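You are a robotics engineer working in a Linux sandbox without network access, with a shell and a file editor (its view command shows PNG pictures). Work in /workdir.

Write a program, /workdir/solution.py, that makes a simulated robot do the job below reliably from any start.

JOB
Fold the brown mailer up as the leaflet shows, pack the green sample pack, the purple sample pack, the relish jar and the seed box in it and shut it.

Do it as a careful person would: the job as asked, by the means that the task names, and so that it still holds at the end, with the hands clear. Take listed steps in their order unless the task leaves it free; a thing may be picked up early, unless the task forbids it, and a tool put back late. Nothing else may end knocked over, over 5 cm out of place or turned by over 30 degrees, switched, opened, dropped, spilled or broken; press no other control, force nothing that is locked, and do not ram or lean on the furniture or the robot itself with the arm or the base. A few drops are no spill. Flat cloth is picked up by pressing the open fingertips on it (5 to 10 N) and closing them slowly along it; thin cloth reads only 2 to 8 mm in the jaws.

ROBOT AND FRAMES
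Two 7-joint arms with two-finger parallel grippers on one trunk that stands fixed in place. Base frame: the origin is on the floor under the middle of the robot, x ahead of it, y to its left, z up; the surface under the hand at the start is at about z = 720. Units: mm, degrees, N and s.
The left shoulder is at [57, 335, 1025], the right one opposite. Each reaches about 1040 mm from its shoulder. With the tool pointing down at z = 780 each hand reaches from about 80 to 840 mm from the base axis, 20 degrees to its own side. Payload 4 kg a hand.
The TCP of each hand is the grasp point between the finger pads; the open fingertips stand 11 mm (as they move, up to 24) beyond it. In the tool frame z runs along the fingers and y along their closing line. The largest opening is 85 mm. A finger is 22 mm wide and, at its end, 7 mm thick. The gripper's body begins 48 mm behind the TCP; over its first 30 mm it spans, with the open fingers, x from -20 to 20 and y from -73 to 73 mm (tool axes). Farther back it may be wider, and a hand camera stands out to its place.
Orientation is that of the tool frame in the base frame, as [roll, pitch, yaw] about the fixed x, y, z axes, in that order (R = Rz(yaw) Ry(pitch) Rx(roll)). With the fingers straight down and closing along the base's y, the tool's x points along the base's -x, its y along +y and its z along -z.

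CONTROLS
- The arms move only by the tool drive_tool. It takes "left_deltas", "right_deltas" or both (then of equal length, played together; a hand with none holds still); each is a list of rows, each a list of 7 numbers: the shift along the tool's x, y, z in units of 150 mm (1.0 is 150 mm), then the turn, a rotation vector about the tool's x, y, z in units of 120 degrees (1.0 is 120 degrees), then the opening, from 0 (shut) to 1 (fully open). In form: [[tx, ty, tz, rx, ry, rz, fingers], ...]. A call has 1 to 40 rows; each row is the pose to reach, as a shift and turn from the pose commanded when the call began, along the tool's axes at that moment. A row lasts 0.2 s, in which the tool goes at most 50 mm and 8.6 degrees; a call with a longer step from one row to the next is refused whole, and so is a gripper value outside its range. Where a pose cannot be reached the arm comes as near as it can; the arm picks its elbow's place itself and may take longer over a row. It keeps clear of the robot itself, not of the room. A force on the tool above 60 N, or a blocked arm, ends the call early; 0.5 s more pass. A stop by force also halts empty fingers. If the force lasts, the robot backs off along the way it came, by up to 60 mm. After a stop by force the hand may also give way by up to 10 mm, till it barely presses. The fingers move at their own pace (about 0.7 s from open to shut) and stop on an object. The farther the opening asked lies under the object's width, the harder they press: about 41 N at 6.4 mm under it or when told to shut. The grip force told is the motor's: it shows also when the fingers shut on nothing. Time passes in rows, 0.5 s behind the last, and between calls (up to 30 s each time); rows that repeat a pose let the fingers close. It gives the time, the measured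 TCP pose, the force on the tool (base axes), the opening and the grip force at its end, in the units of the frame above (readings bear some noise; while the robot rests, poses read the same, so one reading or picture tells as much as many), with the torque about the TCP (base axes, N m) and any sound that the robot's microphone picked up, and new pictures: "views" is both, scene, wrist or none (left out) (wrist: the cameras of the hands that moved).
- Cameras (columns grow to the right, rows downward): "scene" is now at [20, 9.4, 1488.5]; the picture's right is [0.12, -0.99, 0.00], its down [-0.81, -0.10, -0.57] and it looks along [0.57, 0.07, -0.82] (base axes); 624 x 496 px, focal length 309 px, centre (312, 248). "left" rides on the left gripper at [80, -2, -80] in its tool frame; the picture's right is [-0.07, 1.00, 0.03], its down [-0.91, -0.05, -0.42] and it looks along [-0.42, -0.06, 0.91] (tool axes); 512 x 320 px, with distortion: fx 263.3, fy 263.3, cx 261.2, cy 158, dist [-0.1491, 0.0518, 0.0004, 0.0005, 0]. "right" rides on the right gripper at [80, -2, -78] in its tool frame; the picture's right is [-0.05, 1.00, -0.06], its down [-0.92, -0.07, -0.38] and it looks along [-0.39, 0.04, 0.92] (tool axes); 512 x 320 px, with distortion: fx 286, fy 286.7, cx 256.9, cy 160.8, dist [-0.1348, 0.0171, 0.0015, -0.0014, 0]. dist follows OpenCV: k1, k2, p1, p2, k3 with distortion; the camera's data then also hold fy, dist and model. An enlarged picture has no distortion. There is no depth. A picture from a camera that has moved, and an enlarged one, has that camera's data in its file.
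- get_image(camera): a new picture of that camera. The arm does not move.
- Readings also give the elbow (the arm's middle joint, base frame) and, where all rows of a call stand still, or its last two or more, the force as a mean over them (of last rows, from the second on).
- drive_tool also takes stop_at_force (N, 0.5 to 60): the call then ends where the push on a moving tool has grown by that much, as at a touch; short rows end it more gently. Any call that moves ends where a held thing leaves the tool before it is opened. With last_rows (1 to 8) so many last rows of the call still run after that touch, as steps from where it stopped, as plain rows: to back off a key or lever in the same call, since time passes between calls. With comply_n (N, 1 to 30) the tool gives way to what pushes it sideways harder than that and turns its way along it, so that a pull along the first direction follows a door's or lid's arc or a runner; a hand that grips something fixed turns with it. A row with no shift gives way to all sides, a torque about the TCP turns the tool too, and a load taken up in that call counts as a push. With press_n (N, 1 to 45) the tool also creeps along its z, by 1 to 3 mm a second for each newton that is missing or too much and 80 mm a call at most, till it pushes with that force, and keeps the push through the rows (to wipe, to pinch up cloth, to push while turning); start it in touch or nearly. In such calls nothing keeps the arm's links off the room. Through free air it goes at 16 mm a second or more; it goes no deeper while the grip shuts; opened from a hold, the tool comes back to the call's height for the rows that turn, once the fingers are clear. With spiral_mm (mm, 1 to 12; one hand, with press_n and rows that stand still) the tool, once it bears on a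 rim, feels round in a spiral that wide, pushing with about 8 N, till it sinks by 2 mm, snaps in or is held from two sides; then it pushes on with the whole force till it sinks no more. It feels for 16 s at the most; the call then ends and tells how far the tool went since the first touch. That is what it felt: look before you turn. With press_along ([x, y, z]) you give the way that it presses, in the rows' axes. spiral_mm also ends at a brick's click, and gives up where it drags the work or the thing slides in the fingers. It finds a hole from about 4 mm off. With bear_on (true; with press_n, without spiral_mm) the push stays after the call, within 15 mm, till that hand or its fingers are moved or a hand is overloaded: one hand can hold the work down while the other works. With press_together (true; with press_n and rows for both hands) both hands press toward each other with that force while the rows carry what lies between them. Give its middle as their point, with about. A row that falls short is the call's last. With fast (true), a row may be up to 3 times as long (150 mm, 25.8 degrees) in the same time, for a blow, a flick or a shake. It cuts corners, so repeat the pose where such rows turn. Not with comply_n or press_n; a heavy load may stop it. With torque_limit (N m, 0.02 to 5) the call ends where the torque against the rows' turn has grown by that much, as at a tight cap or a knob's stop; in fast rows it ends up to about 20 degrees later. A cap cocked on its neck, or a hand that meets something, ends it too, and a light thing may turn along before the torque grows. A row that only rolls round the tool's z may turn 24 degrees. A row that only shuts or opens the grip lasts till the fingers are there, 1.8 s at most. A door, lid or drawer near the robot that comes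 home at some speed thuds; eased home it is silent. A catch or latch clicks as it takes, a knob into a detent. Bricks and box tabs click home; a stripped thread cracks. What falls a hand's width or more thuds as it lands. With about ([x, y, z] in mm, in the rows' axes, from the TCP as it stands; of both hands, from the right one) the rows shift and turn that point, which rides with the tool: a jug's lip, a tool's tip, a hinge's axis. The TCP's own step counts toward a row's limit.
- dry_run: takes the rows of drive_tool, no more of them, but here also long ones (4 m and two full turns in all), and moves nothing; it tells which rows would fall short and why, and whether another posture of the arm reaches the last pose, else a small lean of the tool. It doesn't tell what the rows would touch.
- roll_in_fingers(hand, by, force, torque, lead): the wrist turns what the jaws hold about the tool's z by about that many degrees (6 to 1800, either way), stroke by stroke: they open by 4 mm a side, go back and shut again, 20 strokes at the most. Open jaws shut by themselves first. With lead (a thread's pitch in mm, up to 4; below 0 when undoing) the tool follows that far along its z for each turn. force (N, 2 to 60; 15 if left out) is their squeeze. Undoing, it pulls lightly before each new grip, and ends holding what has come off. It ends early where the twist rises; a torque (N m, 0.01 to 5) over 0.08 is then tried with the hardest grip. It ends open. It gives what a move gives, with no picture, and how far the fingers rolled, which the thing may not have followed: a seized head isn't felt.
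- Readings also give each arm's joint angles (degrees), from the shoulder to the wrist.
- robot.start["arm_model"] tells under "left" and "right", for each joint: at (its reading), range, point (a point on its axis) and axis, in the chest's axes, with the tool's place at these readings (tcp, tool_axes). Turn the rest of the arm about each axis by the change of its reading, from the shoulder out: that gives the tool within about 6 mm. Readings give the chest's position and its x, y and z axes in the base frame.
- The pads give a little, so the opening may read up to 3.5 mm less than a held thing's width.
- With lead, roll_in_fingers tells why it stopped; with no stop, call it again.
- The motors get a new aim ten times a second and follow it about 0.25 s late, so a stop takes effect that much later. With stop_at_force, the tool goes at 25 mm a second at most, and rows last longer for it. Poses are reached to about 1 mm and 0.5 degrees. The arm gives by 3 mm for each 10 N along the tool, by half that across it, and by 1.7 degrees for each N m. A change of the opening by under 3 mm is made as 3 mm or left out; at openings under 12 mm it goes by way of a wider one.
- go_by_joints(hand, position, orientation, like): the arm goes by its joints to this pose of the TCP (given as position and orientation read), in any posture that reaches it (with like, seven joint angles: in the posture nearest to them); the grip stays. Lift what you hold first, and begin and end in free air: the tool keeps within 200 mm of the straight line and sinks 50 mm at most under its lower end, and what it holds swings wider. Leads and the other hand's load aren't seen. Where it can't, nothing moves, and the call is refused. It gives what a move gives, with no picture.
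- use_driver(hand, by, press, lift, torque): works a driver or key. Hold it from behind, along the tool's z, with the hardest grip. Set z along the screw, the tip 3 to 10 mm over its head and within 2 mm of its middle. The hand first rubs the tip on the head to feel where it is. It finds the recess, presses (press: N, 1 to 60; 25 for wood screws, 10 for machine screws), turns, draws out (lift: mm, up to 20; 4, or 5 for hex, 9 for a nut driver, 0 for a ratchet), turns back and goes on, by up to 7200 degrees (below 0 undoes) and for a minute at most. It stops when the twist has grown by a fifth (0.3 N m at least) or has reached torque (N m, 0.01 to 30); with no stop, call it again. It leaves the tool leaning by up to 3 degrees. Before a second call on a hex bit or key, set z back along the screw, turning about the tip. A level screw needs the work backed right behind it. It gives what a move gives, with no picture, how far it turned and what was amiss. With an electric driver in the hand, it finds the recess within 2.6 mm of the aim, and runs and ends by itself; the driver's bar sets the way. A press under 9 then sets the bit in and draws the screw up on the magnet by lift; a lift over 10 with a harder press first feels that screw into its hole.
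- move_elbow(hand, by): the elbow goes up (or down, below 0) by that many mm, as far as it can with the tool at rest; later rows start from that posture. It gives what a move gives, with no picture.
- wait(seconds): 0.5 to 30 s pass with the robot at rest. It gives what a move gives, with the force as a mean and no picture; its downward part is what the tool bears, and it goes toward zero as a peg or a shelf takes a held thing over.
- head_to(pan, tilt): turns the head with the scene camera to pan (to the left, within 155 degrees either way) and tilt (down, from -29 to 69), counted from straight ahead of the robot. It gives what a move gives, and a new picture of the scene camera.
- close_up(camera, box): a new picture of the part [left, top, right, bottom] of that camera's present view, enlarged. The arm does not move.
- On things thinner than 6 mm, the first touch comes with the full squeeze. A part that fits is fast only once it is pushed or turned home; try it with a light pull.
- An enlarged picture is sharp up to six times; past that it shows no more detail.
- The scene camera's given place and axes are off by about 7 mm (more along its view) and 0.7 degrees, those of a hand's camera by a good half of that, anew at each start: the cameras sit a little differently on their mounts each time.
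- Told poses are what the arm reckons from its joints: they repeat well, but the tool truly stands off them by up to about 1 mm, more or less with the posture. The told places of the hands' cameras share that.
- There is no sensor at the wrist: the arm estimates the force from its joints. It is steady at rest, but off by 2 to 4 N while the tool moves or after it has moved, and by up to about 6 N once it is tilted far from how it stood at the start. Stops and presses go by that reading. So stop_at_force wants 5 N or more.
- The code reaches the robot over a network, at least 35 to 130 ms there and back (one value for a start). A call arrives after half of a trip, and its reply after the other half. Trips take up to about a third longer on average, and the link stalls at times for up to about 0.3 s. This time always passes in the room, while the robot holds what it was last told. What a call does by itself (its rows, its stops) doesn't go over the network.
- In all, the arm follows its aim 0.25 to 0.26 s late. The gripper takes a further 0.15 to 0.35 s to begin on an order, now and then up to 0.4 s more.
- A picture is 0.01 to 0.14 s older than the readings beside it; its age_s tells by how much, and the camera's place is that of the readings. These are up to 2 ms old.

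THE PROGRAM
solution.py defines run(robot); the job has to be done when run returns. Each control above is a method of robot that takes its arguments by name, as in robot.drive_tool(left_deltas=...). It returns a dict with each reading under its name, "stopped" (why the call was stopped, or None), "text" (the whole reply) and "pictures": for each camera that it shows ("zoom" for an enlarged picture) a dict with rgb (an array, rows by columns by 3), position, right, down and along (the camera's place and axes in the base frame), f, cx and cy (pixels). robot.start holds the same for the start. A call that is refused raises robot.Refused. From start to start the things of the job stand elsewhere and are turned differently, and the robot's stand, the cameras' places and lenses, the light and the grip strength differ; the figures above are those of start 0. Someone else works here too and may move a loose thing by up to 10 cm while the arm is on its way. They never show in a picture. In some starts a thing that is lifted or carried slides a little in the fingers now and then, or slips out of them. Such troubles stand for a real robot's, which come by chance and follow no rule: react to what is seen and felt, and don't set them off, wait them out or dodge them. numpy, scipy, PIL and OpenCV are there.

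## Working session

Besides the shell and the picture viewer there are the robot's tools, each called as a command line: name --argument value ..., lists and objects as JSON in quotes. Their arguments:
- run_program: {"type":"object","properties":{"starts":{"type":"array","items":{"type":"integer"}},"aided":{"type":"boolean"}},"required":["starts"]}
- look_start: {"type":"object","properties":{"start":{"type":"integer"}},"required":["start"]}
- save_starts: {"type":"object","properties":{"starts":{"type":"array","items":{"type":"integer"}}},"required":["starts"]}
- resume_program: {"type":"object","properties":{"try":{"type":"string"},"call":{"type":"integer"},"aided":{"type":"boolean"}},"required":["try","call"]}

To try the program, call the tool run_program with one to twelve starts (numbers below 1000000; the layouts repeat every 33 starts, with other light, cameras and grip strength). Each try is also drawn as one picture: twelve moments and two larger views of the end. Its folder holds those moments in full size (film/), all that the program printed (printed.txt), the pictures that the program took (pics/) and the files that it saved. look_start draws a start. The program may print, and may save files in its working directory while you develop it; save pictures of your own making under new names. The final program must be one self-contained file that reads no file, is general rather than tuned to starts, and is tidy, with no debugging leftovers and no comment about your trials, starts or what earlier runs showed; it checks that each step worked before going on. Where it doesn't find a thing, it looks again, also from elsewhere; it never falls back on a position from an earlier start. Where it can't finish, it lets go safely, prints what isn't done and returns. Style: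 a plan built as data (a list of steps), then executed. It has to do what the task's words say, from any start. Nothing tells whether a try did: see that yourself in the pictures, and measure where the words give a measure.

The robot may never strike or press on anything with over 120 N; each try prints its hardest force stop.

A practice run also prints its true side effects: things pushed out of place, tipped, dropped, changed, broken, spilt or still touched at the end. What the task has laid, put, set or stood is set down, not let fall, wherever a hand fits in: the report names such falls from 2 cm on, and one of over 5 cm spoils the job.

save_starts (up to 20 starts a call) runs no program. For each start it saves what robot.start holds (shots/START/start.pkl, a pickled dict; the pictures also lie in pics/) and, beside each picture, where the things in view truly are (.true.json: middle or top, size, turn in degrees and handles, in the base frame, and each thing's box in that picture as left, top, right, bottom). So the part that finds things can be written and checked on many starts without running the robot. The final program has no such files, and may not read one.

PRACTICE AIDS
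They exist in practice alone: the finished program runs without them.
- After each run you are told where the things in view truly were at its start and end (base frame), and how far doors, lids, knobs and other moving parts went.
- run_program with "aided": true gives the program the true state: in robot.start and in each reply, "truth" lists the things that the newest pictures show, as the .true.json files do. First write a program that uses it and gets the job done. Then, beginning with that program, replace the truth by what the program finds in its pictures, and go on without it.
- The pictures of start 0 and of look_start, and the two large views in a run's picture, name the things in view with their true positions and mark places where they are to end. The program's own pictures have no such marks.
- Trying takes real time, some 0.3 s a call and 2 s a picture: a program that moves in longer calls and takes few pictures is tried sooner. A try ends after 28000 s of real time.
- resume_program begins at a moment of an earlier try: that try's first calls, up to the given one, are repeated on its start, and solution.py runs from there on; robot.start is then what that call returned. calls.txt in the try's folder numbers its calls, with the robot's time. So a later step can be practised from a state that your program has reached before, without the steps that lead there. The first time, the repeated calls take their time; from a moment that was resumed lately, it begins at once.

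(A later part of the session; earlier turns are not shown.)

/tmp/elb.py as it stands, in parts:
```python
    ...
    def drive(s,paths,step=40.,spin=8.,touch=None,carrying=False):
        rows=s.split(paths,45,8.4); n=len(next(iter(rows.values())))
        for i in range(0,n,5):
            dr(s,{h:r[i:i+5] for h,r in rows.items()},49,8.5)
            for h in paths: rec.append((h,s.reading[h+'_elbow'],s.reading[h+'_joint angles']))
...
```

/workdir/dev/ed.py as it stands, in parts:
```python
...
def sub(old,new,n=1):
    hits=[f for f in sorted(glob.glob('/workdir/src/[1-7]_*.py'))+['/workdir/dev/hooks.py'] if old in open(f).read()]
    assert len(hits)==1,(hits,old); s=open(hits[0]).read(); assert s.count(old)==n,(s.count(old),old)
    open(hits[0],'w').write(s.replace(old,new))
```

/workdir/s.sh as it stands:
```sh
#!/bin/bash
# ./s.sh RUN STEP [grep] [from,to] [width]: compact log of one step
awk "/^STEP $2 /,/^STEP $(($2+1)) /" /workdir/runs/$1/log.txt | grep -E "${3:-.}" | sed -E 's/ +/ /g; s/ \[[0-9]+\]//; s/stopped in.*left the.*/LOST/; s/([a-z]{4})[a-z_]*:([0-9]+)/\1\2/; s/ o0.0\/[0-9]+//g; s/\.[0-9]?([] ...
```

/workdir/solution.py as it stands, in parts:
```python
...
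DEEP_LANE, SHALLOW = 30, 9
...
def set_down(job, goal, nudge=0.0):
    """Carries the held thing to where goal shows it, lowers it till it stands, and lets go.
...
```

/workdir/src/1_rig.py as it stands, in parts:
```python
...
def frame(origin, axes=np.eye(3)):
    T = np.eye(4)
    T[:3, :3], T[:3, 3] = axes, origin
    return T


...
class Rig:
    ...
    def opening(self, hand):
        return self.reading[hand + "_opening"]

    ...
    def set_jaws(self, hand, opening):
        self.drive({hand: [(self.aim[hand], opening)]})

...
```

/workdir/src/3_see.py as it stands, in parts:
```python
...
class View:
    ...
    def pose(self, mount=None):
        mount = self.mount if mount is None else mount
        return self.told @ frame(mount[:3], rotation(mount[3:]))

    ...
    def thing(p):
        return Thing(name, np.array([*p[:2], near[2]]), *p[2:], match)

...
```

```bash
cd /workdir && cat src/4_job.py src/5_fold.py
```

```text
# ---------------------------------------------------------------------------------------------------- looking

ROUGH_TABLE = 720.0
HEAD_TILT = 52
MAILER_ZONE = np.array([(x, y, 0) for x in (-265, 265) for y in (-150, 305)])
HANDY_SPOT, NEAR_X = np.array([505.0, -20]), 425.0
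GOOD_MATCH = 0.42


class Job:
    """What is known of the work: the mailer's frame M and its panels' angles, the goods and the table."""

    def __init__(self, robot):
        self.rig = Rig(robot)
        self.sizes = {camera: picture["rgb"].shape[1::-1] for camera, picture in robot.start["pictures"].items()}
        self.mounts = {camera: np.zeros(6) for camera in self.sizes}
        self.M, self.angles = place((600, 0, ROUGH_TABLE), 0), dict(FLAT)
        self.things, self.widths, self.locked, self.retries = {}, {}, set(), 0
        self.whole_scene = self.map = self.work_spot = self.near_spot = self.load = None

    @property
    def table(self):
        return self.M[2, 3]

    def mailer(self, names=PANELS):
        return mailer_solids(self.M, self.angles, names)

    def at(self, hand, tip, lean, roll, opening=0.0, push=None):
        """The tool pose with the fingertips at tip, in the mailer's frame mirrored so that +x is the hand's own side.

        lean is outward and toward the lid. roll 0 has the camera toward the lid, 90 inward and 180 to the front.
        With push, it is the fingertips' foremost corner in that direction that comes to lie at tip.
        """
        along = unit([-tan(lean[0]), -tan(lean[1]), -1])
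        camera = rotation(swing_to(along)) @ [-sin(roll), cos(roll), 0]
        tip, mirror = np.array(tip, float), np.array([SIDE[hand], 1, 1])
        if push is not None:
            tip -= push * (FINGER_HALF_WIDTH * abs(push @ camera) + FINGER_THICKNESS * abs(push @ np.cross(along, camera)))
        return self.M @ tool_pose(tip * mirror, along * mirror, camera * mirror, opening)

    def view(self, camera, points=None):
        """A new picture without distortion; that of the scene camera can be enlarged to some points."""
        box = [0, 0, *self.sizes[camera]]
        if points is not None:
            pixels = np.clip(self.whole_scene.project([np.asarray(points)])[0], 0, self.sizes[camera])
            box = [*pixels.min(axis=0), *pixels.max(axis=0)]
        reply = self.rig.call("close_up", camera=camera, box=[int(side) for side in box])
        return View(reply["pictures"]["zoom"], camera, self.mounts[camera])

    def view_around(self, point, reach):
        return self.view("scene", point + block(2 * reach[0], 2 * reach[1], 0))

    def turn_head(self, pan):
        self.rig.call("head_to", pan=pan, tilt=HEAD_TILT)
        self.whole_scene = self.view("scene")

    def seek_mailer(self):
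        """Searches the table for the mailer, ahead and then to either side."""
        for pan in (0, 35, -35):
            self.turn_head(pan)
            view = self.whole_scene.balance(self.mailer())
            match, point, yaw = search(view, view.card, lambda p, yaw: mailer_solids(place(p, yaw), self.angles),
                                       (600 * cos(pan), 600 * sin(pan), self.table), (300, 420), range(0, 360, 4), 5.0)
            if match > 0.55:
                self.M = place(point, yaw)
                return
        raise Trouble("the mailer is not in sight")

    def locate(self, panels=(), more_views=()):
        """Measures where the mailer lies and the angles of some of its panels."""
        for _ in range(3):
            views = [v.balance(self.mailer()) for v in (self.view("scene", apply(self.M, MAILER_ZONE)), *more_views)]
            M, angles = self.M, dict(self.angles)
            for _ in range(2):
                for name in panels:
                    angles[name] = panel_angle(views, M, angles, name)
                M, angles, on_edge = fit_mailer(views[:1], M, angles)
            if on_edge > 0.55:
                self.M, self.angles = M, angles
                return
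            self.seek_mailer()
        raise Trouble("the mailer's shape is not the expected one")

    def look_for(self, name, view, near, reach):
        """That one of the goods if the view shows it within reach of a point, else None."""
        others = [thing for thing in self.things.values() if thing.name != name]
        screens = self.mailer(["front wall"] if self.locked else [])
        thing = find_thing(view, name, near, reach, others, screens)
        return thing if thing.match > GOOD_MATCH else None

    def lookouts(self, name):
        """Views in which to look for one of the goods, each with the part of the table that it serves."""
        if name in self.things:
            last = self.things[name]
            view = self.view_around(last.point, (200, 200))
            yield view.balance(self.mailer() + last.solids()), last.point, (130, 130)
        middle = np.array([660, 0, self.table])
        yield self.view_around(middle, (380, 540)).balance(self.mailer()), middle, (360, 520)
        for hand, x in itertools.product(HANDS, (720, 480)):
            point = np.array([x, -SIDE[hand] * 170, self.table])
            self.rig.travel({hand: [leaning(point + 310 * Z, 0, -20, FULL_OPENING)]}, FULL_OPENING)
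            view = self.view(hand)
            self.rig.go_home()
            yield view.balance(self.mailer() + [point + block(100, 100, 0)]), point + 130 * X, (150, 300)

    def note(self, thing):
        """Keeps where a thing was seen. Its width is taken from all sightings of it and of its like."""
        widths = self.widths.setdefault(thing.name.split()[-1], [])
        if not self.in_box(thing.point):
            widths.append(thing.width)
        self.things[thing.name] = thing._replace(width=np.median(widths or [thing.width]))
        return self.things[thing.name]

    def find(self, name):
        for view, near, reach in self.lookouts(name):
            thing = self.look_for(name, view, near, reach)
            if thing:
                foot = self.table + CARD * self.in_box(thing.point)
                return self.note(thing._replace(point=np.array([*thing.point[:2], foot])))
        raise Trouble(f"the {name} is not in sight")

    def in_box(self, point):
        return bool(np.all(np.abs(within(self.M, point)[:2]) < (92, 56)))


def find_mailer(job):
    """Finds the blank, feels how high it lies, and sets the three cameras right by their views of it."""
    rig = job.rig
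    rig.drive({hand: [frame((*T[:2, 3], HOME[hand][2, 3]), T[:3, :3])] for hand, T in rig.aim.items()})
    for hand in HANDS:
        rig.reset_arm(hand)
    job.seek_mailer()
    middle = apply(job.M, MIDDLE)
    hand = "left" if middle[1] > 0 else "right"

    def finger(height):
        return leaning(middle + height * Z, 110 * SIDE[hand], 0, 0)

    rig.travel({hand: [finger(180), finger(25)]}, 0)
    if not rig.drive({hand: [finger(-25)]}, step=2, touch=6):
        raise Trouble("the table was not felt")
    job.M[2, 3] = rig.tip(hand)[2] - CARD
    rig.drive({hand: [finger(180)]})
    views = []
    for turn in (130, -50):
        spots = {h: np.array([min(middle[0], 620), np.clip(middle[1], -140, 140) - 165 * side, job.table + 170])
                 for h, side in SIDE.items()}
        poses = {h: [leaning(p, bearing(p - SHOULDER[h]) + SIDE[h] * turn, 0, FULL_OPENING)] for h, p in spots.items()}
        if not views:
            rig.travel({hand: poses[hand]})
        rig.travel(poses, FULL_OPENING)
        views += [job.view(h) for h in HANDS]
    rig.go_home()
    views.append(job.view_around(middle, (260, 260)))
    mounts, M, on_edge = calibrate([view.balance(job.mailer()) for view in views], job.M)
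    if on_edge < 0.7:
        raise Trouble("the cameras do not agree on the blank")
    job.mounts, job.M = mounts, M


def find_goods(job):
    """Finds the goods and maps the table round them. The two yellow ones are told apart by trying either first."""
    view, near, reach = next(job.lookouts(None))
    trials, names = [], list(GOODS)
    for order in (names, names[:2] + names[:1:-1]):
        found = []
        for name in order:
            found.append(find_thing(view, name, near, reach, found))
        trials.append(found)
    best = max(trials, key=lambda found: sum(thing.match for thing in found))
    job.things = {thing.name: thing for thing in best if thing.match > GOOD_MATCH}
    known = job.mailer() + [job.find(name).bulk() for name in GOODS]
    job.map = TableMap(job.view_around(near, (440, 600)).balance(job.mailer()), apply(job.M, MIDDLE), known)
    choose_work_spot(job)


def choose_work_spot(job):
    """Picks the place for folding: handy for both arms, on the table top, and with the wrists off other things."""
    clutter = cKDTree(job.map.clutter)

    def cost(spot):
        M = place((*spot, job.table), -90)
        corners = apply(M, [(x, y, 0) for x in (-245, 245) for y in (NEAR_X - spot[0], 0)] + [(45, -95, 0)])
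        middle, *wrists = clutter.query(apply(M, [MIDDLE, (-400, -70, 0), (400, -70, 0)]))[0]
        return (3 * np.maximum(0, 50 - job.map.value(job.map.room, corners)).sum() + 3 * max(0, 265 - middle)
                + np.maximum(0, 140 - np.array(wrists)).sum() + 0.3 * math.dist(spot, HANDY_SPOT))

    x, y = min((HANDY_SPOT + shift for shift in itertools.product((-20, -10, 0), range(-50, 51, 10))), key=cost)
    job.work_spot, job.near_spot = place((x, y, job.table), -90), place((NEAR_X, y, job.table), -90)


# ---------------------------------------------------------------------------------------------------- moving the mailer

NOTCH_PAIRS = [((161.5, -73), (-102.5, 227)), ((-161.5, -73), (102.5, 227)),
               ((161.5, -73), (-161.5, 73)), ((-161.5, -73), (161.5, 73))]
MOST_SLANT = 62


def reaching(hand, tip):
    """The most upright direction of the fingers with which that hand reaches a point, and its lean."""
    outward = unit((tip - SHOULDER[hand]) * [1, 1, 0])
    for lean in range(70):
        along = sin(lean) * outward - cos(lean) * Z
        if np.linalg.norm(tip - (WRIST_BEHIND_TCP + tip_reach(0)) * along - SHOULDER[hand]) < 712:
            break
    return along, lean


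def standing(hand, point):
    """The pose with the lowest corner of the shut fingers at this point."""
    along, camera = reaching(hand, point)[0], SIDE[hand] * Y
    rise = np.abs(tool_pose(point, along, camera, 0)[2, :2]) @ (FINGER_HALF_WIDTH, FINGER_THICKNESS)
    return tool_pose(point + rise * Z, along, camera, 0)


def steering(job, swing):
    """The frames that the blank goes through as its middle slides to the work spot's and it then turns by swing."""
    start, end = apply(job.M, MIDDLE), apply(job.work_spot, MIDDLE)
    moves = [frame(p) for p in np.linspace(start, end, 6)]
    moves += [place(end, a) for a in np.linspace(0, swing, int(abs(swing) / 6) + 2)[1:]]
    return [T @ frame(-start) @ job.M for T in moves]


def steer(job):
    """One stroke toward the work spot, with a fingertip in each of two opposite notches of the flat blank."""
    rig, wanted, options = job.rig, wrap(yaw_of(job.work_spot) - yaw_of(job.M)), []
    for pair in NOTCH_PAIRS:
        notches = dict(zip(HANDS, sorted(((*p, 0) for p in pair), key=lambda p: -apply(job.M, p)[1])))
        slant = bearing(apply(job.M, notches["left"]) - apply(job.M, notches["right"])) - 90
        swing = np.clip(slant + wanted, -MOST_SLANT, MOST_SLANT) - slant
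        lean = max(reaching(hand, apply(job.M, p))[1] for hand, p in notches.items())
        strain = max(0, abs(slant) - MOST_SLANT) + max(0, lean - 30)
        options.append((abs(wanted - swing) + 10 * strain + lean / 10, swing, notches))
    _, swing, notches = min(options, key=lambda option: option[0])

    def fingers(*stations):
        return {hand: [standing(hand, apply(M, p) + height * Z) for M, height in stations] for hand, p in notches.items()}

    frames = steering(job, swing)
    rig.travel(fingers((job.M, 90), (job.M, 12)), 0)
    rig.drive(fingers((job.M, 5), *[(M, -3) for M in [job.M] * 2 + frames + frames[-1:]]), step=16)
    job.M = frames[-1]
    rig.drive(fingers((job.M, 90)))


def front_grip(job, hand, height, forward=0, lean=22):
    return job.at(hand, (42, -56.5 - forward, height), (lean, 0), 90, CARD)


@contextlib.contextmanager
def front_wall_held(job, hand, height=26, bear=8, lean=22):
    """The hand grips the standing front wall and bears it down on the table; this gives the pose in which it does."""
    def grip(z, forward=0):
        return front_grip(job, hand, z, forward, lean)

    rig = job.rig
    rig.travel({hand: [grip(130, 40), grip(72, 30), grip(70, 6), grip(height, 5)]}, 26)
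    rig.drive({hand: [(grip(height), 0)]})
    if not 1.2 < rig.opening(hand) < 6:
        raise Trouble("the front wall is not in the fingers")
    rig.drive({hand: [grip(height - bear)]}, step=4)
    yield rig.aim[hand]
    rig.drive({hand: [grip(height)]}, step=4)
    rig.set_jaws(hand, 26)
    rig.drive({hand: [grip(height + 3, 6), grip(70, 6), grip(72, 30), grip(130, 50)]})


def slide_to(job, spot, height=26):
    """Slides the mailer by its front wall to the near spot or the work spot."""
    with front_wall_held(job, "right", height, bear=0):
        job.M = getattr(job, spot).copy()
        job.rig.drive({"right": [front_grip(job, "right", height)]}, step=10, spin=3)


def astray(job, spot):
    """How far the mailer lies from the near spot or the work spot, in units of what is near enough."""
    goal = getattr(job, spot)
    return max(math.dist(apply(job.M, MIDDLE), apply(goal, MIDDLE)) / 14, abs(wrap(yaw_of(job.M) - yaw_of(goal))) / 5)


def draw_back(job):
    """Slides the mailer back to the work spot if it has been pushed far from it."""
    if astray(job, "work_spot") > 2.5:
        slide_to(job, "work_spot", WALL_GRIP_OVER_GOODS)
        job.rig.go_home()
        job.locate()


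# ---------------------------------------------------------------------------------------------------- folding

GIVE_PER_NEWTON = 0.65
SETTING_TIME = 7
OVER_SIDE = (95, -15, 78)


class Press(namedtuple("Press", "point lean roll force")):
    """The left hand's fingertips holding the flat card down at a point."""

    def over(self, job, *heights):
        return [job.at("left", (*self.point, z), self.lean, self.roll) for z in heights]

    def down(self, job):
        return job.at("left", (*self.point, CARD - self.force * GIVE_PER_NEWTON), self.lean, self.roll, push=-Z)


def pry(job, hand, hinge, outward, length, roll, press, top, holding, lean=0):
    """Lifts a flat panel by pushing a fingertip against its cut edge and swinging that up about the hinge.

    press is how far the finger aims past the edge. The other hand, in the pose holding, braces against the push.
    """
    rig, other, hinge, outward = job.rig, OTHER[hand], np.array([*hinge, 0.0]), np.array([*outward, 0.0])
    press += 2 * job.retries

    def edge(angle, beyond=0, offset=0):
        tip = hinge + (length + beyond) * (cos(angle) * outward + sin(angle) * Z) + offset
        return job.at(hand, tip, (lean, 0), roll, push=-outward)

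    brace = frame(0.65 * press * job.M[:3, :3] @ (outward * [SIDE[hand], 1, 1])) @ holding
    rig.travel({hand: [edge(0, 10, 70 * Z), edge(0, 10, 10 * Z)]}, 0)
    rig.drive({hand: [edge(0, 7, -2.5 * Z)], other: [holding]}, step=7)
    rig.drive({hand: [edge(0, -press, -2.5 * Z)], other: [brace]}, step=4)
    rig.drive({hand: [edge(angle, 0, -press * outward) for angle in range(0, top + 1, 3)]})
    rig.drive({hand: [edge(top - 5, 6), edge(top - 17, 21)], other: [holding]}, step=15)


def raise_front(job, top=165):
    rig, press = job.rig, Press((-15, 25), (33, 0), 180, 41)

    def under(angle, radius=45):
        inward = np.array([0, sin(angle), cos(angle)])
        tip = np.array([55, -56.5 - radius * cos(angle), CARD / 2 + radius * sin(angle)]) - CARD / 2 * inward
        return job.at("right", tip, (20, np.interp(angle, (20, 110), (0, -15))), 180, push=inward if angle > 70 else Y)

    rig.travel({"left": press.over(job, 100, 14)}, 0)
    if job.angles["front wall"] < 12:
        pry(job, "right", (45, -56.5), (0, -1), 57.5, 180, 21, 45, press.down(job))
    else:
        rig.drive({"left": [press.down(job)]}, step=7)
        rig.travel({"right": [under(45, 130)]}, 0)
    rig.travel({"right": [under(15, 72), under(6, 65)]})
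    rig.drive({"right": [under(angle) for angle in np.linspace(8, top, 22)]}, step=8)
    rig.wait(SETTING_TIME)
    rig.drive({"right": [under(angle) for angle in np.linspace(top, 65, 9)] + [under(60, 100)]})
    rig.drive({"left": press.over(job, 0, 12, 40, 100)})


def crease_tuck(job):
    """Bends the tuck flap up a little, so that a fingertip can get under the lid."""
    press = Press((-40, 135), (35, 0), 170, 39)
    job.rig.travel({"left": press.over(job, 100, 14)}, 0)
    pry(job, "right", (45, 224.2), (0, 1), 51.3, 0, 18, 54, press.down(job), lean=10)
    job.rig.drive({"left": press.over(job, 0, 12, 40, 100), "right": [frame(80 * Z) @ job.rig.aim["right"]]}, step=20)


def raise_back(job, top=165):
    """Swings the lid and the back wall over from under the tuck flap, then pushes the wall itself further."""
    rig, press = job.rig, Press((145, -25), (45, 0), 170, 31)

    def behind(angle, radius, lean, x=10, proud=0.0):
        inward = np.array([0, -sin(angle), cos(angle)])
        tip = np.array([x, 56.5 + radius * cos(angle), CARD / 2 + radius * sin(angle)]) - proud * inward
        return job.at("right", tip, (15, lean), 0, push=inward if proud or angle > 75 else -Y)

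    def on_wall(angle):
        return behind(angle, 45, 23, -10, CARD / 2)

    rig.travel({"left": press.over(job, 100, 14),
                "right": [job.at("right", (220, 270, 130), (15, 0), 0), behind(10, 232, 0), behind(4, 225, 0)]}, 0)
    rig.drive({"left": [press.down(job)], "right": [behind(1, 220, 0)]}, step=8)
    rig.drive({"right": [behind(*s) for s in (
        (1, 210, 0), (8, 203, 0), (16, 198, 5), (30, 191, 10), (45, 190, 15), (60, 192, 15), (75, 194, 15),
        (90, 196, 10), (110, 198, 0), (125, 199, 0), (142, 200, 0))]}, step=14)
    rig.wait(5)
    rig.drive({"right": [behind(a, 200, lean) for a, lean in ((125, 0), (110, 0), (95, 5), (80, 15), (62, 20))]}, step=30)
    rig.travel({"right": [job.at("right", (0, 150, 40), (15, 20), 0)]})
    rig.drive({"right": [on_wall(angle) for angle in np.linspace(60, top, 15)]}, step=15)
    rig.wait(SETTING_TIME)
    rig.drive({"right": [on_wall(angle) for angle in np.linspace(top, 65, 9)]
               + [job.at("right", (20, 125, 70), (15, 15), 0), job.at("right", (250, 125, 140), (15, 5), 0)]})
    rig.drive({"left": press.over(job, 0, 12, 40, 100)})


def fold_ears(job, hand, top=168):
    """Sweeps the back ear and then the front ear of one side inward."""
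    def on_ear(back, angle, radius=38):
        along, inward = np.array([cos(angle), -back * sin(angle), 0]), np.array([-sin(angle), -back * cos(angle), 0])
        lean, roll = ((43, np.interp(angle, (100, top), (-10, -24))), 135) if back > 0 else ((25, 0), 180)
        return job.at(hand, (95, back * 58.5, 26) + radius * along - CARD / 2 * inward, lean, roll, push=inward)

    with front_wall_held(job, OTHER[hand]):
        for end, back in (("back", 1), ("front", -1)):
            now = job.angles[f"{hand} {end} ear"]
            if job.retries and now >= EAR_RANGE[0]:
                continue
            start, aside = min(now, -25), job.at(hand, (190, 0, 70), (30, 0), 150)
            job.rig.travel({hand: [aside, on_ear(back, start - 10, 100), on_ear(back, start - 28, 47)]}, 0)
            job.rig.drive({hand: [on_ear(back, angle) for angle in np.linspace(start - 10, top, 21)]}, step=10)
            job.rig.wait(SETTING_TIME if back > 0 else 0.5)
            job.rig.drive({hand: [on_ear(back, angle) for angle in np.linspace(top, 50, 9)] + [aside]}, step=20)


def on_side(job, hand, *stations):
    """The path of the fingers that work on that hand's side wall. A station is x, z, lean and maybe the opening."""
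    def station(x, z, lean, opening=0.0):
        return job.at(hand, (x, -8, z), (lean, -6), 180, opening), opening

    return {hand: [station(*numbers) for numbers in stations]}


def raise_side(job, hand):
    """Pries the inner wall up, gets under it and lifts the whole side till it stands."""
    rig = job.rig
    with front_wall_held(job, OTHER[hand]) as holding:
        if job.angles[f"{hand} inner wall"] < 18:
            pry(job, hand, (163.1, -29), (1, 0), 57.4, 150, 17, 54, holding)
            job.angles[f"{hand} inner wall"] = 30.0
        rig.travel({hand: [pose for pose, _ in on_side(job, hand, (243, 30, 10), (235, 6, 10))[hand]]}, 0)
        rig.drive(on_side(job, hand, (215, 12, 10), (201, 38, 10), (180, 60, 15), (156, 78, 20), (132, 89, 25),
                          (108, 94, 30), (82, 94, 30), (70, 91, 30)), step=12)
        rig.drive(on_side(job, hand, (108, 96, 30), (135, 92, 30), (195, 85, 30)), step=25)


def seat_back(job, hand):
    """Pushes the back wall upright by the lid's wing, so that its ear lies below the side wall's top."""
    def finger(x, y):
        return job.at(hand, (x, y, 122), (45, 0), 170)

    job.rig.travel({hand: [finger(195, 60), finger(180, 125), finger(112, 125)]}, 0)
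    job.rig.drive({hand: [finger(112, 44)]}, step=12)
    job.rig.drive({hand: [finger(112, 85), finger(195, 85)]})
    job.angles["back wall"] = 90.0


def crease_wall_top(job, hand):
    """Stands the side wall against the ears and presses its top down over them."""
    job.rig.travel({hand: [pose for pose, _ in on_side(job, hand, (240, 90, 25), (235, 45, 28))[hand]]})
    job.rig.drive(on_side(job, hand, (200, 33, 35), (172, 42, 40), (150, 52, 45), (125, 65, 45), (103, 69, 45)), 20)
    job.rig.drive(on_side(job, hand, (91, 67.5, 45), (88, 60, 38), (88.5, 52, 22)), step=4, spin=4)
    job.rig.wait(2)
    job.rig.drive(on_side(job, hand, (100, 70, 15), (170, 85, 35)), step=25)
    job.angles[f"{hand} wall top"] = 50.0


def astride(inner, outer):
    """The station with the two fingertips at these points (x, z)."""
    (x, z), (dx, dz) = np.add(inner, outer) / 2, np.subtract(outer, inner)
    return x, z, -bearing((dx, dz)), math.hypot(dx, dz)


def scooping(inner, slope=16):
    """The inner fingertip at a point, closing upward on the wall's top: that lifts the tabs over the base."""
    across = np.array([cos(slope), sin(slope)])
    return astride(inner, inner + np.subtract((100, 60), inner) @ across * across)


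def curl_inner_wall(job, hand):
    """Takes the side between the open fingers and leads the inner wall down into the box."""
    job.rig.drive(on_side(job, hand, (195, 110, 40), astride((131, 109), (170, 70))), step=30)
    job.rig.drive(on_side(job, hand, astride((89, 75), (130, 30)), astride((73, 84), (113, 34)),
                          astride((62, 86), (100, 35)), astride((54, 64), (100, 35))), step=12)
    job.rig.drive(on_side(job, hand, astride((57, 42), (100, 32)), scooping((62, 29), 0), scooping((70, 21), 14)),
                  step=5, spin=4)


def straddle_side(job, hand):
    """Brings the open fingers down over a side that is rolled already."""
    job.rig.travel({hand: [job.at(hand, (150, -25, 120), (10, -6), 180), job.at(hand, OVER_SIDE, (0, -6), 180)]}, 30)
    if job.rig.drive(on_side(job, hand, (93, 30, 0, 30)), step=5, touch=10):
        raise Trouble("the side wall sprang open")


def seat_tabs(job, hand):
    """Draws the inner wall against the ears and strokes it down along them, so that its tabs enter their slots."""
    for inner in ((79, 23), (86, 25.5), (91, 27.5), (94.5, 28)):
        job.rig.drive(on_side(job, hand, scooping(inner)))
    job.rig.drive(on_side(job, hand, astride((97, 30), (115, 30)), astride((97, 12), (115, 12))), step=3, spin=4)
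    job.rig.drive(on_side(job, hand, (95, 14, 0, 30)), step=4)
    job.rig.drive({hand: [job.at(hand, OVER_SIDE, (0, -6), 180)]})


def press_wall_top(job, hand):
    rig = job.rig
    rig.drive(on_side(job, hand, (95, 72, 0)))
    if rig.opening(hand) > 1.5:
        raise Trouble("the side wall sprang open")
    rig.drive(on_side(job, hand, (95, 44 - job.retries, 0)), step=4)
    rig.drive(on_side(job, hand, (95, 70, 0)), step=6)
    rig.drive({hand: [job.at(hand, (110, -25, 110), (10, -6), 180)]})
    job.angles.update({f"{hand} {panel}": 90.0 for panel in SIDE_PANELS})


def roll_side(job, hand):
    """Rolls the inner wall over the ears and presses it down till its tabs click into the base."""
    draw_back(job)
    rig, clicks = job.rig, job.rig.clicks
    with front_wall_held(job, OTHER[hand], lean=29) as holding:
        if job.angles[f"{hand} outer wall"] >= UPRIGHT[0]:
            straddle_side(job, hand)
        else:
            if not job.locked:
                foot = job.M @ frame((0, -56.5, 0))
                rig.drive({OTHER[hand]: [foot @ frame((0, 0, 0), rotation(2.5 * X)) @ np.linalg.inv(foot) @ holding]})
            for stage in (crease_wall_top, curl_inner_wall):
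                seat_back(job, hand)
                stage(job, hand)
        seat_tabs(job, hand)
        press_wall_top(job, hand)
        if rig.clicks > clicks:
            job.locked.add(hand)


# ---------------------------------------------------------------------------------------------------- the lid

LID_HINGE, LID_LENGTH, TUCK_LENGTH = np.array([56.5, 59.5]), 109.7, 51.3
# As the lid comes down: its angle, that of the tuck flap, and the lean of the hand that leads both.
SHUTTING = np.array([(0, 92, 20), (15, 95, 8), (30, 98, -5), (45, 105, -18), (57, 113, -28), (68, 111, -35)])
TUCK_ENTERED = 74


def on_lid(lid, height, depth=0.0):
    """(y, z) of the point this far up the lid and this far in front of its middle plane."""
    return LID_HINGE + height * np.array([-sin(lid), cos(lid)]) - depth * np.array([cos(lid), sin(lid)])


def on_tuck(lid, tuck, radius):
    """(y, z) of the point on the tuck flap's outer face this far from its hinge."""
    return on_lid(lid, LID_LENGTH + radius * cos(tuck) + CARD / 2 * sin(tuck), radius * sin(tuck) - CARD / 2 * cos(tuck))


def fold_wing(job, hand, top=179):
    draw_back(job)
    rig = job.rig

    def on_wing(angle, radius=40):
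        along, inward = np.array([cos(angle), -sin(angle), 0]), np.array([-sin(angle), -cos(angle), 0])
        share = np.interp(angle, (40, 150), (0, 1))
        return job.at(hand, (87, 56.5, 113) + radius * along - CARD / 2 * inward, (58, -50 * share), 90 - 18 * share,
                      push=inward)

    aside = job.at(hand, (190, 20, 130), (58, 0), 90)
    with front_wall_held(job, OTHER[hand], WALL_GRIP_OVER_GOODS):
        rig.travel({hand: [aside, job.at(hand, (180, 90, 120), (58, 0), 90), on_wing(-25, 46)]}, 0)
        rig.drive({hand: [on_wing(angle) for angle in np.linspace(-5, top, 22)]}, step=10)
        rig.wait(SETTING_TIME)
        rig.drive({hand: [on_wing(angle) for angle in np.linspace(top, 60, 8)] + [aside]}, step=15)


def fold_tuck(job, top=100):
    """Bends the tuck flap forward by pressing down on its cut edge."""
    def on_edge(tuck, rise=0):
        y, z = on_tuck(np.interp(tuck, (40, 70), (-3, -1)), tuck, TUCK_LENGTH) + (2, -2)
        return job.at("right", (25, y, z + rise), (15, 0), 180)

    now = job.angles["tuck flap"]
    job.rig.travel({"right": [job.at("right", (170, 0, 270), (20, 0), 170), on_edge(now, 30), on_edge(now, 6)]}, 0)
    job.rig.drive({"right": [on_edge(tuck) for tuck in [*np.linspace(now, top, 12), top]]}, step=10)
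    job.rig.drive({"right": [on_edge(tuck) for tuck in np.linspace(top, 45, 5)] + [on_edge(45, 20)]}, step=15)


def shut_lid(job):
    """Leads the lid down with the tuck flap bent between the open fingers, while the left hand backs the box."""
    rig, now = job.rig, job.angles["lid"]

    def cage(lid, tuck, lean, slack=0, back=0):
        front, across, normal = on_tuck(lid, tuck, 38), np.array([cos(lean), -sin(lean)]), np.array([cos(lid), sin(lid)])
        opening = (on_lid(lid, 0, -CARD / 2) - front) @ normal / (across @ normal) + slack
        return job.at("right", (10, *(front + across * opening / 2)), (0, lean), 90, opening) @ frame(-back * Z), opening

    def on_top(lid, lean, opening):
        tip = on_lid(lid, 80, -CARD / 2) + opening / 2 * np.array([-cos(lean), sin(lean)])
        return job.at("right", (10, *tip), (0, lean), 90, opening), opening

    def catch_tuck():
        lean = np.interp(now, SHUTTING[:, 0], SHUTTING[:, 2])
        rig.travel({"right": [cage(now, 45, lean - 10, 12, back)[0] for back in (45, 25)]}, 40)
        rig.drive({"right": [cage(now, 50, lean - 8, 10), cage(now, 70, lean - 4, 5), cage(now, 92, lean)]}, 4, 3)

    backing = [job.at("left", point, lean, roll, push=-Y) for point, lean, roll in (
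        ((190, -80, 130), (25, 0), 90), ((180, 100, 110), (28, 5), 30), ((90, 100, 65), (40, 25), 15),
        ((15, 75, 33), (55, 41), 15), ((-5, 58.5, 30), (56, 42), 15))]
    if now < 12:
        with front_wall_held(job, "left", WALL_GRIP_OVER_GOODS):
            fold_tuck(job)
            catch_tuck()
    elif now < TUCK_ENTERED:
        catch_tuck()
    else:
        rig.travel({"right": [frame(70 * Z) @ on_top(65, -15, 46)[0], on_top(65, -15, 46)[0]]}, 46)
    rig.travel({"left": backing}, 0)
    if now < TUCK_ENTERED:
        rig.drive({"right": [cage(*station) for station in SHUTTING if station[0] > min(now, 60)]}, 5, 3)
    rig.drive({"right": [on_top(76, -22, 46), on_top(84, -15, 50), on_top(94, -15, 54)]}, 3, 3)
    rig.wait(10)
    job.angles.update(dict.fromkeys(("lid", "tuck flap", "left lid wing", "right lid wing"), 90.0))
    rig.travel({"left": backing[-2:0:-1]})
    rig.drive({"right": [on_top(84, -15, 54), on_top(65, -15, 62)]}, step=5)
    rig.drive({"right": [frame(70 * Z) @ rig.aim["right"]]})
```

```bash
cd /workdir && cp -r src /tmp/src_052 && cat dev/ed.py dev/res.py b.sh && python3 - <<'E'
import sys; sys.path.insert(0,'dev')
from ed import sub
sub('''    rig.set_jaws(hand, rig.opening(hand) + (5 if boxed else 16))
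    job.load = None
    if nudge:
        across = nudge * job.M[:3, 0]
        job.things[thing.name] = goal._replace(point=goal.point + across)
        rig.drive({hand: [frame(SHALLOW * Z + share * across) @ rig.aim[hand] for share in (0, 1)]}, step=5)
''','''    job.load = None
    if shift:
        closed, across = rig.jaws[hand], shift * job.M[:3, 0]
        rig.set_jaws(hand, rig.opening(hand) + 8)
        rig.drive({hand: [frame(SHALLOW * Z) @ grasp.pose(goal)]})
        rig.set_jaws(hand, closed)
        rig.drive({hand: [frame(move) @ rig.aim[hand] for move in (3 * Z, 3 * Z + across, across)]}, step=5)
        job.things[thing.name] = goal._replace(point=goal.point + across)
    rig.set_jaws(hand, rig.opening(hand) + (5 if boxed else 16))
''')
sub('def set_down(job, goal, nudge=0.0):','def set_down(job, goal, shift=0.0):')
sub('With nudge, the opened fingers then rise a little and slide it that far along the box.','With shift, the fingers first take it anew by its top and move it that far along the box.')
E
python3 dev/res.py 052_start32 18 21
```

```text
import glob
def sub(old,new,n=1):
    hits=[f for f in sorted(glob.glob('/workdir/src/[1-7]_*.py'))+['/workdir/dev/hooks.py'] if old in open(f).read()]
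    assert len(hits)==1,(hits,old); s=open(hits[0]).read(); assert s.count(old)==n,(s.count(old),old)
    open(hits[0],'w').write(s.replace(old,new))
"""python3 dev/res.py RUN STEP [LAST]: development build that begins at that step; prints the call to resume from"""
import sys,pickle,zlib,base64,os
run,step=sys.argv[1],int(sys.argv[2]); last=sys.argv[3] if len(sys.argv)>3 else '98'
with open(f'/workdir/runs/{run}/states.pkl','rb') as f:
    while True:
        e=pickle.load(f)
        if e[0]==step: break
blob=base64.b85encode(zlib.compress(pickle.dumps(e)))
open('/tmp/res.py','w').write(f'''
def run(robot):
    e=pickle.loads(__import__('zlib').decompress(__import__('base64').b85decode({blob!r})))
    class R:
        start={{**robot.wait(seconds=0.5),'pictures':{{c:{{'rgb':np.zeros(s)}} for c,s in dict(scene=(496,624,3),left=(320,512,3),right=(320,512,3)).items()}}}}
        def __getattr__(s,k): return getattr(robot,k)
    job=Job(R()); _J.append(job); _n[1]=e[1]+1; job.__dict__.update(e[2]); job.things={{n:Thing(*t) for n,t in e[3].items()}}
    job.map=TableMap.__new__(TableMap); job.map.grid=table_grid((620,0,job.table),(440,640),5.0); job.map.room=e[4]['room'].astype(float); job.map.clutter=e[4]['clutter'].astype(float)
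    job.rig.aim=dict(HOME); job.whole_scene=job.view('scene')
    first=[s.what for s in PLAN].index(e[5]) if len(e)>5 else e[0]
    for step in PLAN[first:{last}+1]:
        if not carry_out(job,step): let_go(job); print('STOPPED at',step.what); return
''')
os.system('cd /workdir; ./b.sh /tmp/res.py '+' '.join(sys.argv[4:])); print('resume',run,'call',e[1])
#!/bin/bash
# ./b.sh [extra files]: development build;  ./b.sh final: the program alone
cd /workdir
if [ "$1" = final ]; then cat src/[1-7]_*.py > solution.py; else cat src/[1-7]_*.py dev/hooks.py "$@" > solution.py; fi
python3 -m py_compile solution.py
resume 052_start32 call 264
```

resume_program --try "052_start32" --call 264 --aided true

```text
start 32: the program ran to its end; ended at 664 s after 66 calls; force stops 0; side effects: none; picture: runs/053_start32/film.png
truly, at the start (base frame, mm): brown mailer middle [576.0, 36.0, 719.0], turned -114.0 degrees; sample pack middle [786.0, 191.0, 735.0], turned -151.0 degrees; brown mailer inside top [580.0, 34.0, 720.0], turned -114.0 degrees; sample pack middle [657.0, 339.0, 735.0], turned -171.0 degrees; relish jar middle [845.0, -177.0, 734.0], turned -132.0 degrees; seed box middle [751.0, -444.0, 726.0], turned 109.0 degrees; brown mailer left front ear middle [548.0, 179.0, 719.0], turned to -0.0 degrees (shut 90.0, open 0.0); brown mailer front wall middle [498.0, 70.0, 719.0], turned to 0.0 degrees (shut 90.0, open 0.0); brown mailer left outer wall middle [628.0, 152.0, 719.0], turned to -0.0 degrees (shut 90.0, open 0.0); brown mailer right inner wall middle [499.0, -140.0, 719.0], turned to 0.0 degrees (shut 90.0, open 0.0); brown mailer left wall top middle [641.0, 182.0, 719.0], turned to 0.0 degrees (shut 90.0, open 0.0); brown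 mailer right wall top middle [512.0, -111.0, 719.0], turned to 0.0 degrees (shut 90.0, open 0.0); brown mailer left inner wall middle [654.0, 211.0, 719.0], turned to 0.0 degrees (shut 90.0, open 0.0); brown mailer right outer wall middle [525.0, -81.0, 719.0], turned to -0.0 degrees (shut 90.0, open 0.0); brown mailer right back ear middle [605.0, -108.0, 719.0], turned to 0.0 degrees (shut 90.0, open 0.0); brown mailer right front ear middle [451.0, -40.0, 719.0], turned to -0.0 degrees (shut 90.0, open 0.0)
truly, at the end (base frame, mm): brown mailer middle [489.0, -56.0, 719.0], turned -90.0 degrees; sample pack middle [505.0, 0.0, 738.0], turned -90.0 degrees; brown mailer inside top [493.0, -56.0, 720.0], turned -90.0 degrees; sample pack middle [504.0, -113.0, 738.0], turned 90.0 degrees; relish jar middle [521.0, -54.0, 737.0], turned -44.0 degrees; seed box middle [465.0, -55.0, 729.0], turned -180.0 degrees; brown mailer right lid wing middle [545.0, -164.0, 833.0], turned to 4.3 degrees (shut 90.0, open 0.0); brown mailer tuck flap middle [532.0, -56.0, 908.0], turned to 31.8 degrees (shut 90.0, open 0.0); brown mailer right wall top middle [490.0, -152.0, 777.0], turned to 92.9 degrees (shut 90.0, open 0.0); brown mailer right front ear middle [458.0, -152.0, 746.0], turned to 89.5 degrees (shut 90.0, open 0.0); brown mailer right outer wall middle [490.0, -155.0, 748.0], turned to 89.5 degrees (shut 90.0, open 0.0); brown mailer right inner wall middle [490.0, -148.0, 748.0], turned to 86.4 degrees (shut 90.0, open 0.0); brown mailer lid middle [546.0, -56.0, 832.0], turned to 0.5 degrees (shut 90.0, open 0.0); brown mailer left lid wing middle [544.0, 52.0, 833.0], turned to 1.0 degrees (shut 90.0, open 0.0); brown mailer right back ear middle [521.0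, -151.0, 746.0], turned to 89.5 degrees (shut 90.0, open 0.0); brown mailer left wall top middle [488.0, 39.0, 777.0], turned to 92.7 degrees (shut 90.0, open 0.0)
truly, parts that move: brown mailer left front ear turns from 90 (shut) to 0 (open) degrees: -0 at the start, -57.7 to 171.2 on the way, 89.5 at the end; brown mailer front wall turns from 90 (shut) to 0 (open) degrees: 0 at the start, 0 to 154.6 on the way, 90 at the end; brown mailer left outer wall turns from 90 (shut) to 0 (open) degrees: -0 at the start, -0.1 to 90.9 on the way, 89.5 at the end; brown mailer right inner wall turns from 90 (shut) to 0 (open) degrees: 0 at the start, 0 to 109.1 on the way, 86.4 at the end; brown mailer left wall top turns from 90 (shut) to 0 (open) degrees: 0 at the start, 0 to 94 on the way, 92.7 at the end; brown mailer right wall top turns from 90 (shut) to 0 (open) degrees: 0 at the start, 0 to 98.8 on the way, 92.9 at the end; brown mailer left inner wall turns from 90 (shut) to 0 (open) degrees: 0 at the start, 0 to 107.1 on the way, 86.5 at the end; brown mailer right outer wall turns from 90 (shut) to 0 (open) degrees: -0 at the start, -0.1 to 90.7 on the way, 89.5 at the end
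```

```bash
cd /workdir && for s in 18 19 20 21; do ./s.sh 053_start32 $s 'set_down|clos|SAY|SEE'; done; python3 dev/res.py 052_start7 18 21
```

```text
 SEE gree s [824 228] y119 w35 m0.79 err[-0 -1] y-1 w-0.6
 SEE gree l [825 229 ] y119 w35 m0.79 err[ 0 -1 ] y-1 w-0.3
 #272 clos1340 l[-285 338 13] F[0 1 3] o34.6/7 sam[825,229,735]y-61t0
 #273 set_down1404 l[-29 -17 94] F[0 0 2] o34.6/6 LiW=87 LfE=90 bW=90 sam[471,-30,816]y-89t0
 #274 set_down1408 l[-29 16 16] F[0 0 4] o34.6/7 sam[506,-29,738]y-89t0
 #275 set_down1417 l[-29 16 16] F[2 0 2] o42.2/0 
 #276 set_down1418 l[-29 16 26 ] F[2 0 1] o42.2/0 
 #277 set_down1419 l[-29 16 25] F[2 0 1] o34.6/7 
 #278 set_down1420 l[-57 16 28] F[2 0 6] o34.6/6 M=488,-57,719y-90t0 sam[504,-2,738]y-91t0
 #279 set_down1422 l[-57 16 29] F[1 0 1] o39.7/0 
 #280 set_down1423 l[-58 -30 168] F[1 0 2] o39.7/0 
 SEE gree s [505 -0] y89 w35 m0.72 err[1 1] y0 w-1.0
 SEE purp s [656 336] y9 w35 m0.83 err[-0 -2] y-0 w-0.9
 SEE purp l [656 341] y9 w36 m0.81 err[-0 2] y0 w0.8
 #290 clos1340 l[-395 170 12] F[-2 0 2] o34.6/6 
 #291 set_down1404 l[30 -16 94] F[1 -1 0] o34.6/6 sam[470,-85,817]y90t0
 #292 set_down1408 l[30 16 15] F[2 1 1] o34.6/6 sam[503,-85,738]y90t0
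 #293 set_down1417 l[30 16 16] F[1 1 2] o42.2/0 
 #294 set_down1418 l[30 16 25] F[1 0 0] o42.2/0 
 #295 set_down1419 l[30 16 25 ] F[1 0 1] o34.6/7 
 #296 set_down1420 l[58 15 25 ] F[1 -1 2] o34.6/7 sam[503,-113,738]y90t0
 #297 set_down1422 l[58 15 25] F[0 0 2] o39.0/0 
 #298 set_down1423 l[58 -30 168] F[1 1 1] o39.0/0 
 SEE purp s [ 504 -111] y90 w36 m0.79 err[1 1] y0 w0.7
 SEE reli s [ 837 -232] y1 w45 m0.80 err[-3 1] y0 w-1.0
 SEE reli r [ 838 -233] y1 w44 m0.77 err[-2 0] y0 w-1.7
 #308 clos1340 r[181 348 22] F[-3 1 3] o45.4/18 rel[840,-235,734]y-73t0
 #309 set_down1404 r[0 -3 103] F[-1 -1 0] o45.4/17 rel[488,-55,815]y-44t0
 #310 set_down1408 r[-0 30 25] F[-2 -1 4] o45.4/17 M=489,-57,719y-90t0 sam[505,-2,738]y-91t0 sam[504,-113,738]y90t0 rel[521,-54,737]y-44t0
 #311 set_down1422 r[-0 30 25] F[-2 0 3] o50.9/0 M=489,-56,719y-90t0 sam[505,0,738]y-90t0
 #312 set_down1423 r[-0 -16 168] F[0 0 0] o50.9/0 
 SEE reli s [520 -52] y-1 w46 m0.86 err[-0 1] y0 w0.8
 SEE seed s [ 751 -442] y109 w40 m0.82 err[0 1] y0 w-1.2
 SEE seed r [ 750 -442] y109 w42 m0.82 err[-0 1] y0 w0.1
 #322 clos1340 r[380 255 7] F[-3 -1 2] o64.0/7 see[752,-444,726]y109t0
 #323 set_down1404 r[-0 -36 90] F[2 1 0] o64.0/7 see[465,-54,808]y-180t0
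 #324 set_down1408 r[0 -36 10] F[0 -1 1] o64.0/7 see[465,-55,729]y-180t0
 #325 set_down1422 r[0 -36 11] F[2 -1 0] o69.4/0 
 #326 set_down1423 r[0 -36 162] F[-1 -2 0] o69.4/0 
 SEE seed s [465 -53] y1 w42 m0.64 err[0 1] y1 w0.5
resume 052_start7 call 283
```

```bash
cd /workdir && python3 - <<'E'
import sys; sys.path.insert(0,'dev')
from ed import sub
sub('(3 * Z, 3 * Z + across, across)','(5 * Z, 5 * Z + across, across)')
E
python3 dev/res.py 052_start7 18 21
```

```text
resume 052_start7 call 283
```

resume_program --try "052_start7" --call 283 --aided true

```text
start 7: the program ran to its end; ended at 705 s after 67 calls; force stops 0; side effects: none; picture: runs/054_start7/film.png
truly, at the start (base frame, mm): brown mailer middle [622.0, -114.0, 727.0], turned 70.0 degrees; sample pack middle [534.0, 316.0, 742.0], turned -105.0 degrees; brown mailer inside top [618.0, -113.0, 728.0], turned 70.0 degrees; sample pack middle [743.0, -342.0, 742.0], turned -3.0 degrees; relish jar middle [755.0, 250.0, 741.0], turned -129.0 degrees; seed box middle [865.0, -277.0, 734.0], turned 146.0 degrees; brown mailer left back ear middle [501.0, -197.0, 727.0], turned to 0.0 degrees (shut 90.0, open 0.0); brown mailer right lid wing middle [500.0, 47.0, 727.0], turned to 0.0 degrees (shut 90.0, open 0.0); brown mailer left outer wall middle [578.0, -234.0, 727.0], turned to -0.0 degrees (shut 90.0, open 0.0); brown mailer left wall top middle [566.0, -264.0, 727.0], turned to 0.0 degrees (shut 90.0, open 0.0); brown mailer right back ear middle [585.0, 27.0, 727.0], turned to 0.0 degrees (shut 90.0, open 0.0); brown mailer left inner wall middle [555.0, -294.0, 727.0], turned to 0.0 degrees (shut 90.0, open 0.0); brown mailer left lid wing middle [425.0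, -156.0, 727.0], turned to 0.0 degrees (shut 90.0, open 0.0); brown mailer back wall middle [542.0, -84.0, 727.0], turned to -0.0 degrees (shut 90.0, open 0.0); brown mailer right inner wall middle [689.0, 65.0, 727.0], turned to 0.0 degrees (shut 90.0, open 0.0); brown mailer right wall top middle [678.0, 36.0, 727.0], turned to 0.0 degrees (shut 90.0, open 0.0)
truly, at the end (base frame, mm): brown mailer middle [500.0, -61.0, 727.0], turned -90.0 degrees; sample pack middle [519.0, -2.0, 745.0], turned 90.0 degrees; brown mailer inside top [504.0, -61.0, 728.0], turned -90.0 degrees; sample pack middle [520.0, -120.0, 745.0], turned -90.0 degrees; relish jar middle [532.0, -60.0, 744.0], turned -159.0 degrees; seed box middle [472.0, -62.0, 737.0], turned 0.0 degrees; brown mailer right lid wing middle [555.0, -169.0, 841.0], turned to 4.5 degrees (shut 90.0, open 0.0); brown mailer tuck flap middle [543.0, -61.0, 916.0], turned to 31.7 degrees (shut 90.0, open 0.0); brown mailer right wall top middle [500.0, -156.0, 785.0], turned to 93.5 degrees (shut 90.0, open 0.0); brown mailer right front ear middle [468.0, -156.0, 755.0], turned to 89.5 degrees (shut 90.0, open 0.0); brown mailer right outer wall middle [500.0, -159.0, 756.0], turned to 89.5 degrees (shut 90.0, open 0.0); brown mailer right inner wall middle [500.0, -152.0, 756.0], turned to 85.8 degrees (shut 90.0, open 0.0); brown mailer lid middle [557.0, -61.0, 840.0], turned to 0.3 degrees (shut 90.0, open 0.0); brown mailer right back ear middle [532.0, -156.0, 755.0], turned to 89.5 degrees (shut 90.0, open 0.0); brown mailer left lid wing middle [556.0, 48.0, 841.0], turned to 1.3 degrees (shut 90.0, open 0.0); keeper bar middle [520.0, 494.0, 730.0], turned 36.0 degrees
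truly, parts that move: brown mailer left back ear turns from 90 (shut) to 0 (open) degrees: 0 at the start, -41.8 to 154.7 on the way, 89.5 at the end; brown mailer right lid wing turns from 90 (shut) to 0 (open) degrees: 0 at the start, -0.3 to 11.7 on the way, 4.5 at the end; brown mailer left outer wall turns from 90 (shut) to 0 (open) degrees: -0 at the start, -0.1 to 91 on the way, 89.5 at the end; brown mailer left wall top turns from 90 (shut) to 0 (open) degrees: 0 at the start, 0 to 94.8 on the way, 92.8 at the end; brown mailer right back ear turns from 90 (shut) to 0 (open) degrees: 0 at the start, -41.8 to 154.8 on the way, 89.5 at the end; brown mailer left inner wall turns from 90 (shut) to 0 (open) degrees: 0 at the start, 0 to 105.5 on the way, 86.5 at the end; brown mailer left lid wing turns from 90 (shut) to 0 (open) degrees: 0 at the start, -0.6 to 10.4 on the way, 1.3 at the end; brown mailer back wall turns from 90 (shut) to 0 (open) degrees: -0 at the start, -0 to 151.9 on the way, 89.7 at the end
```

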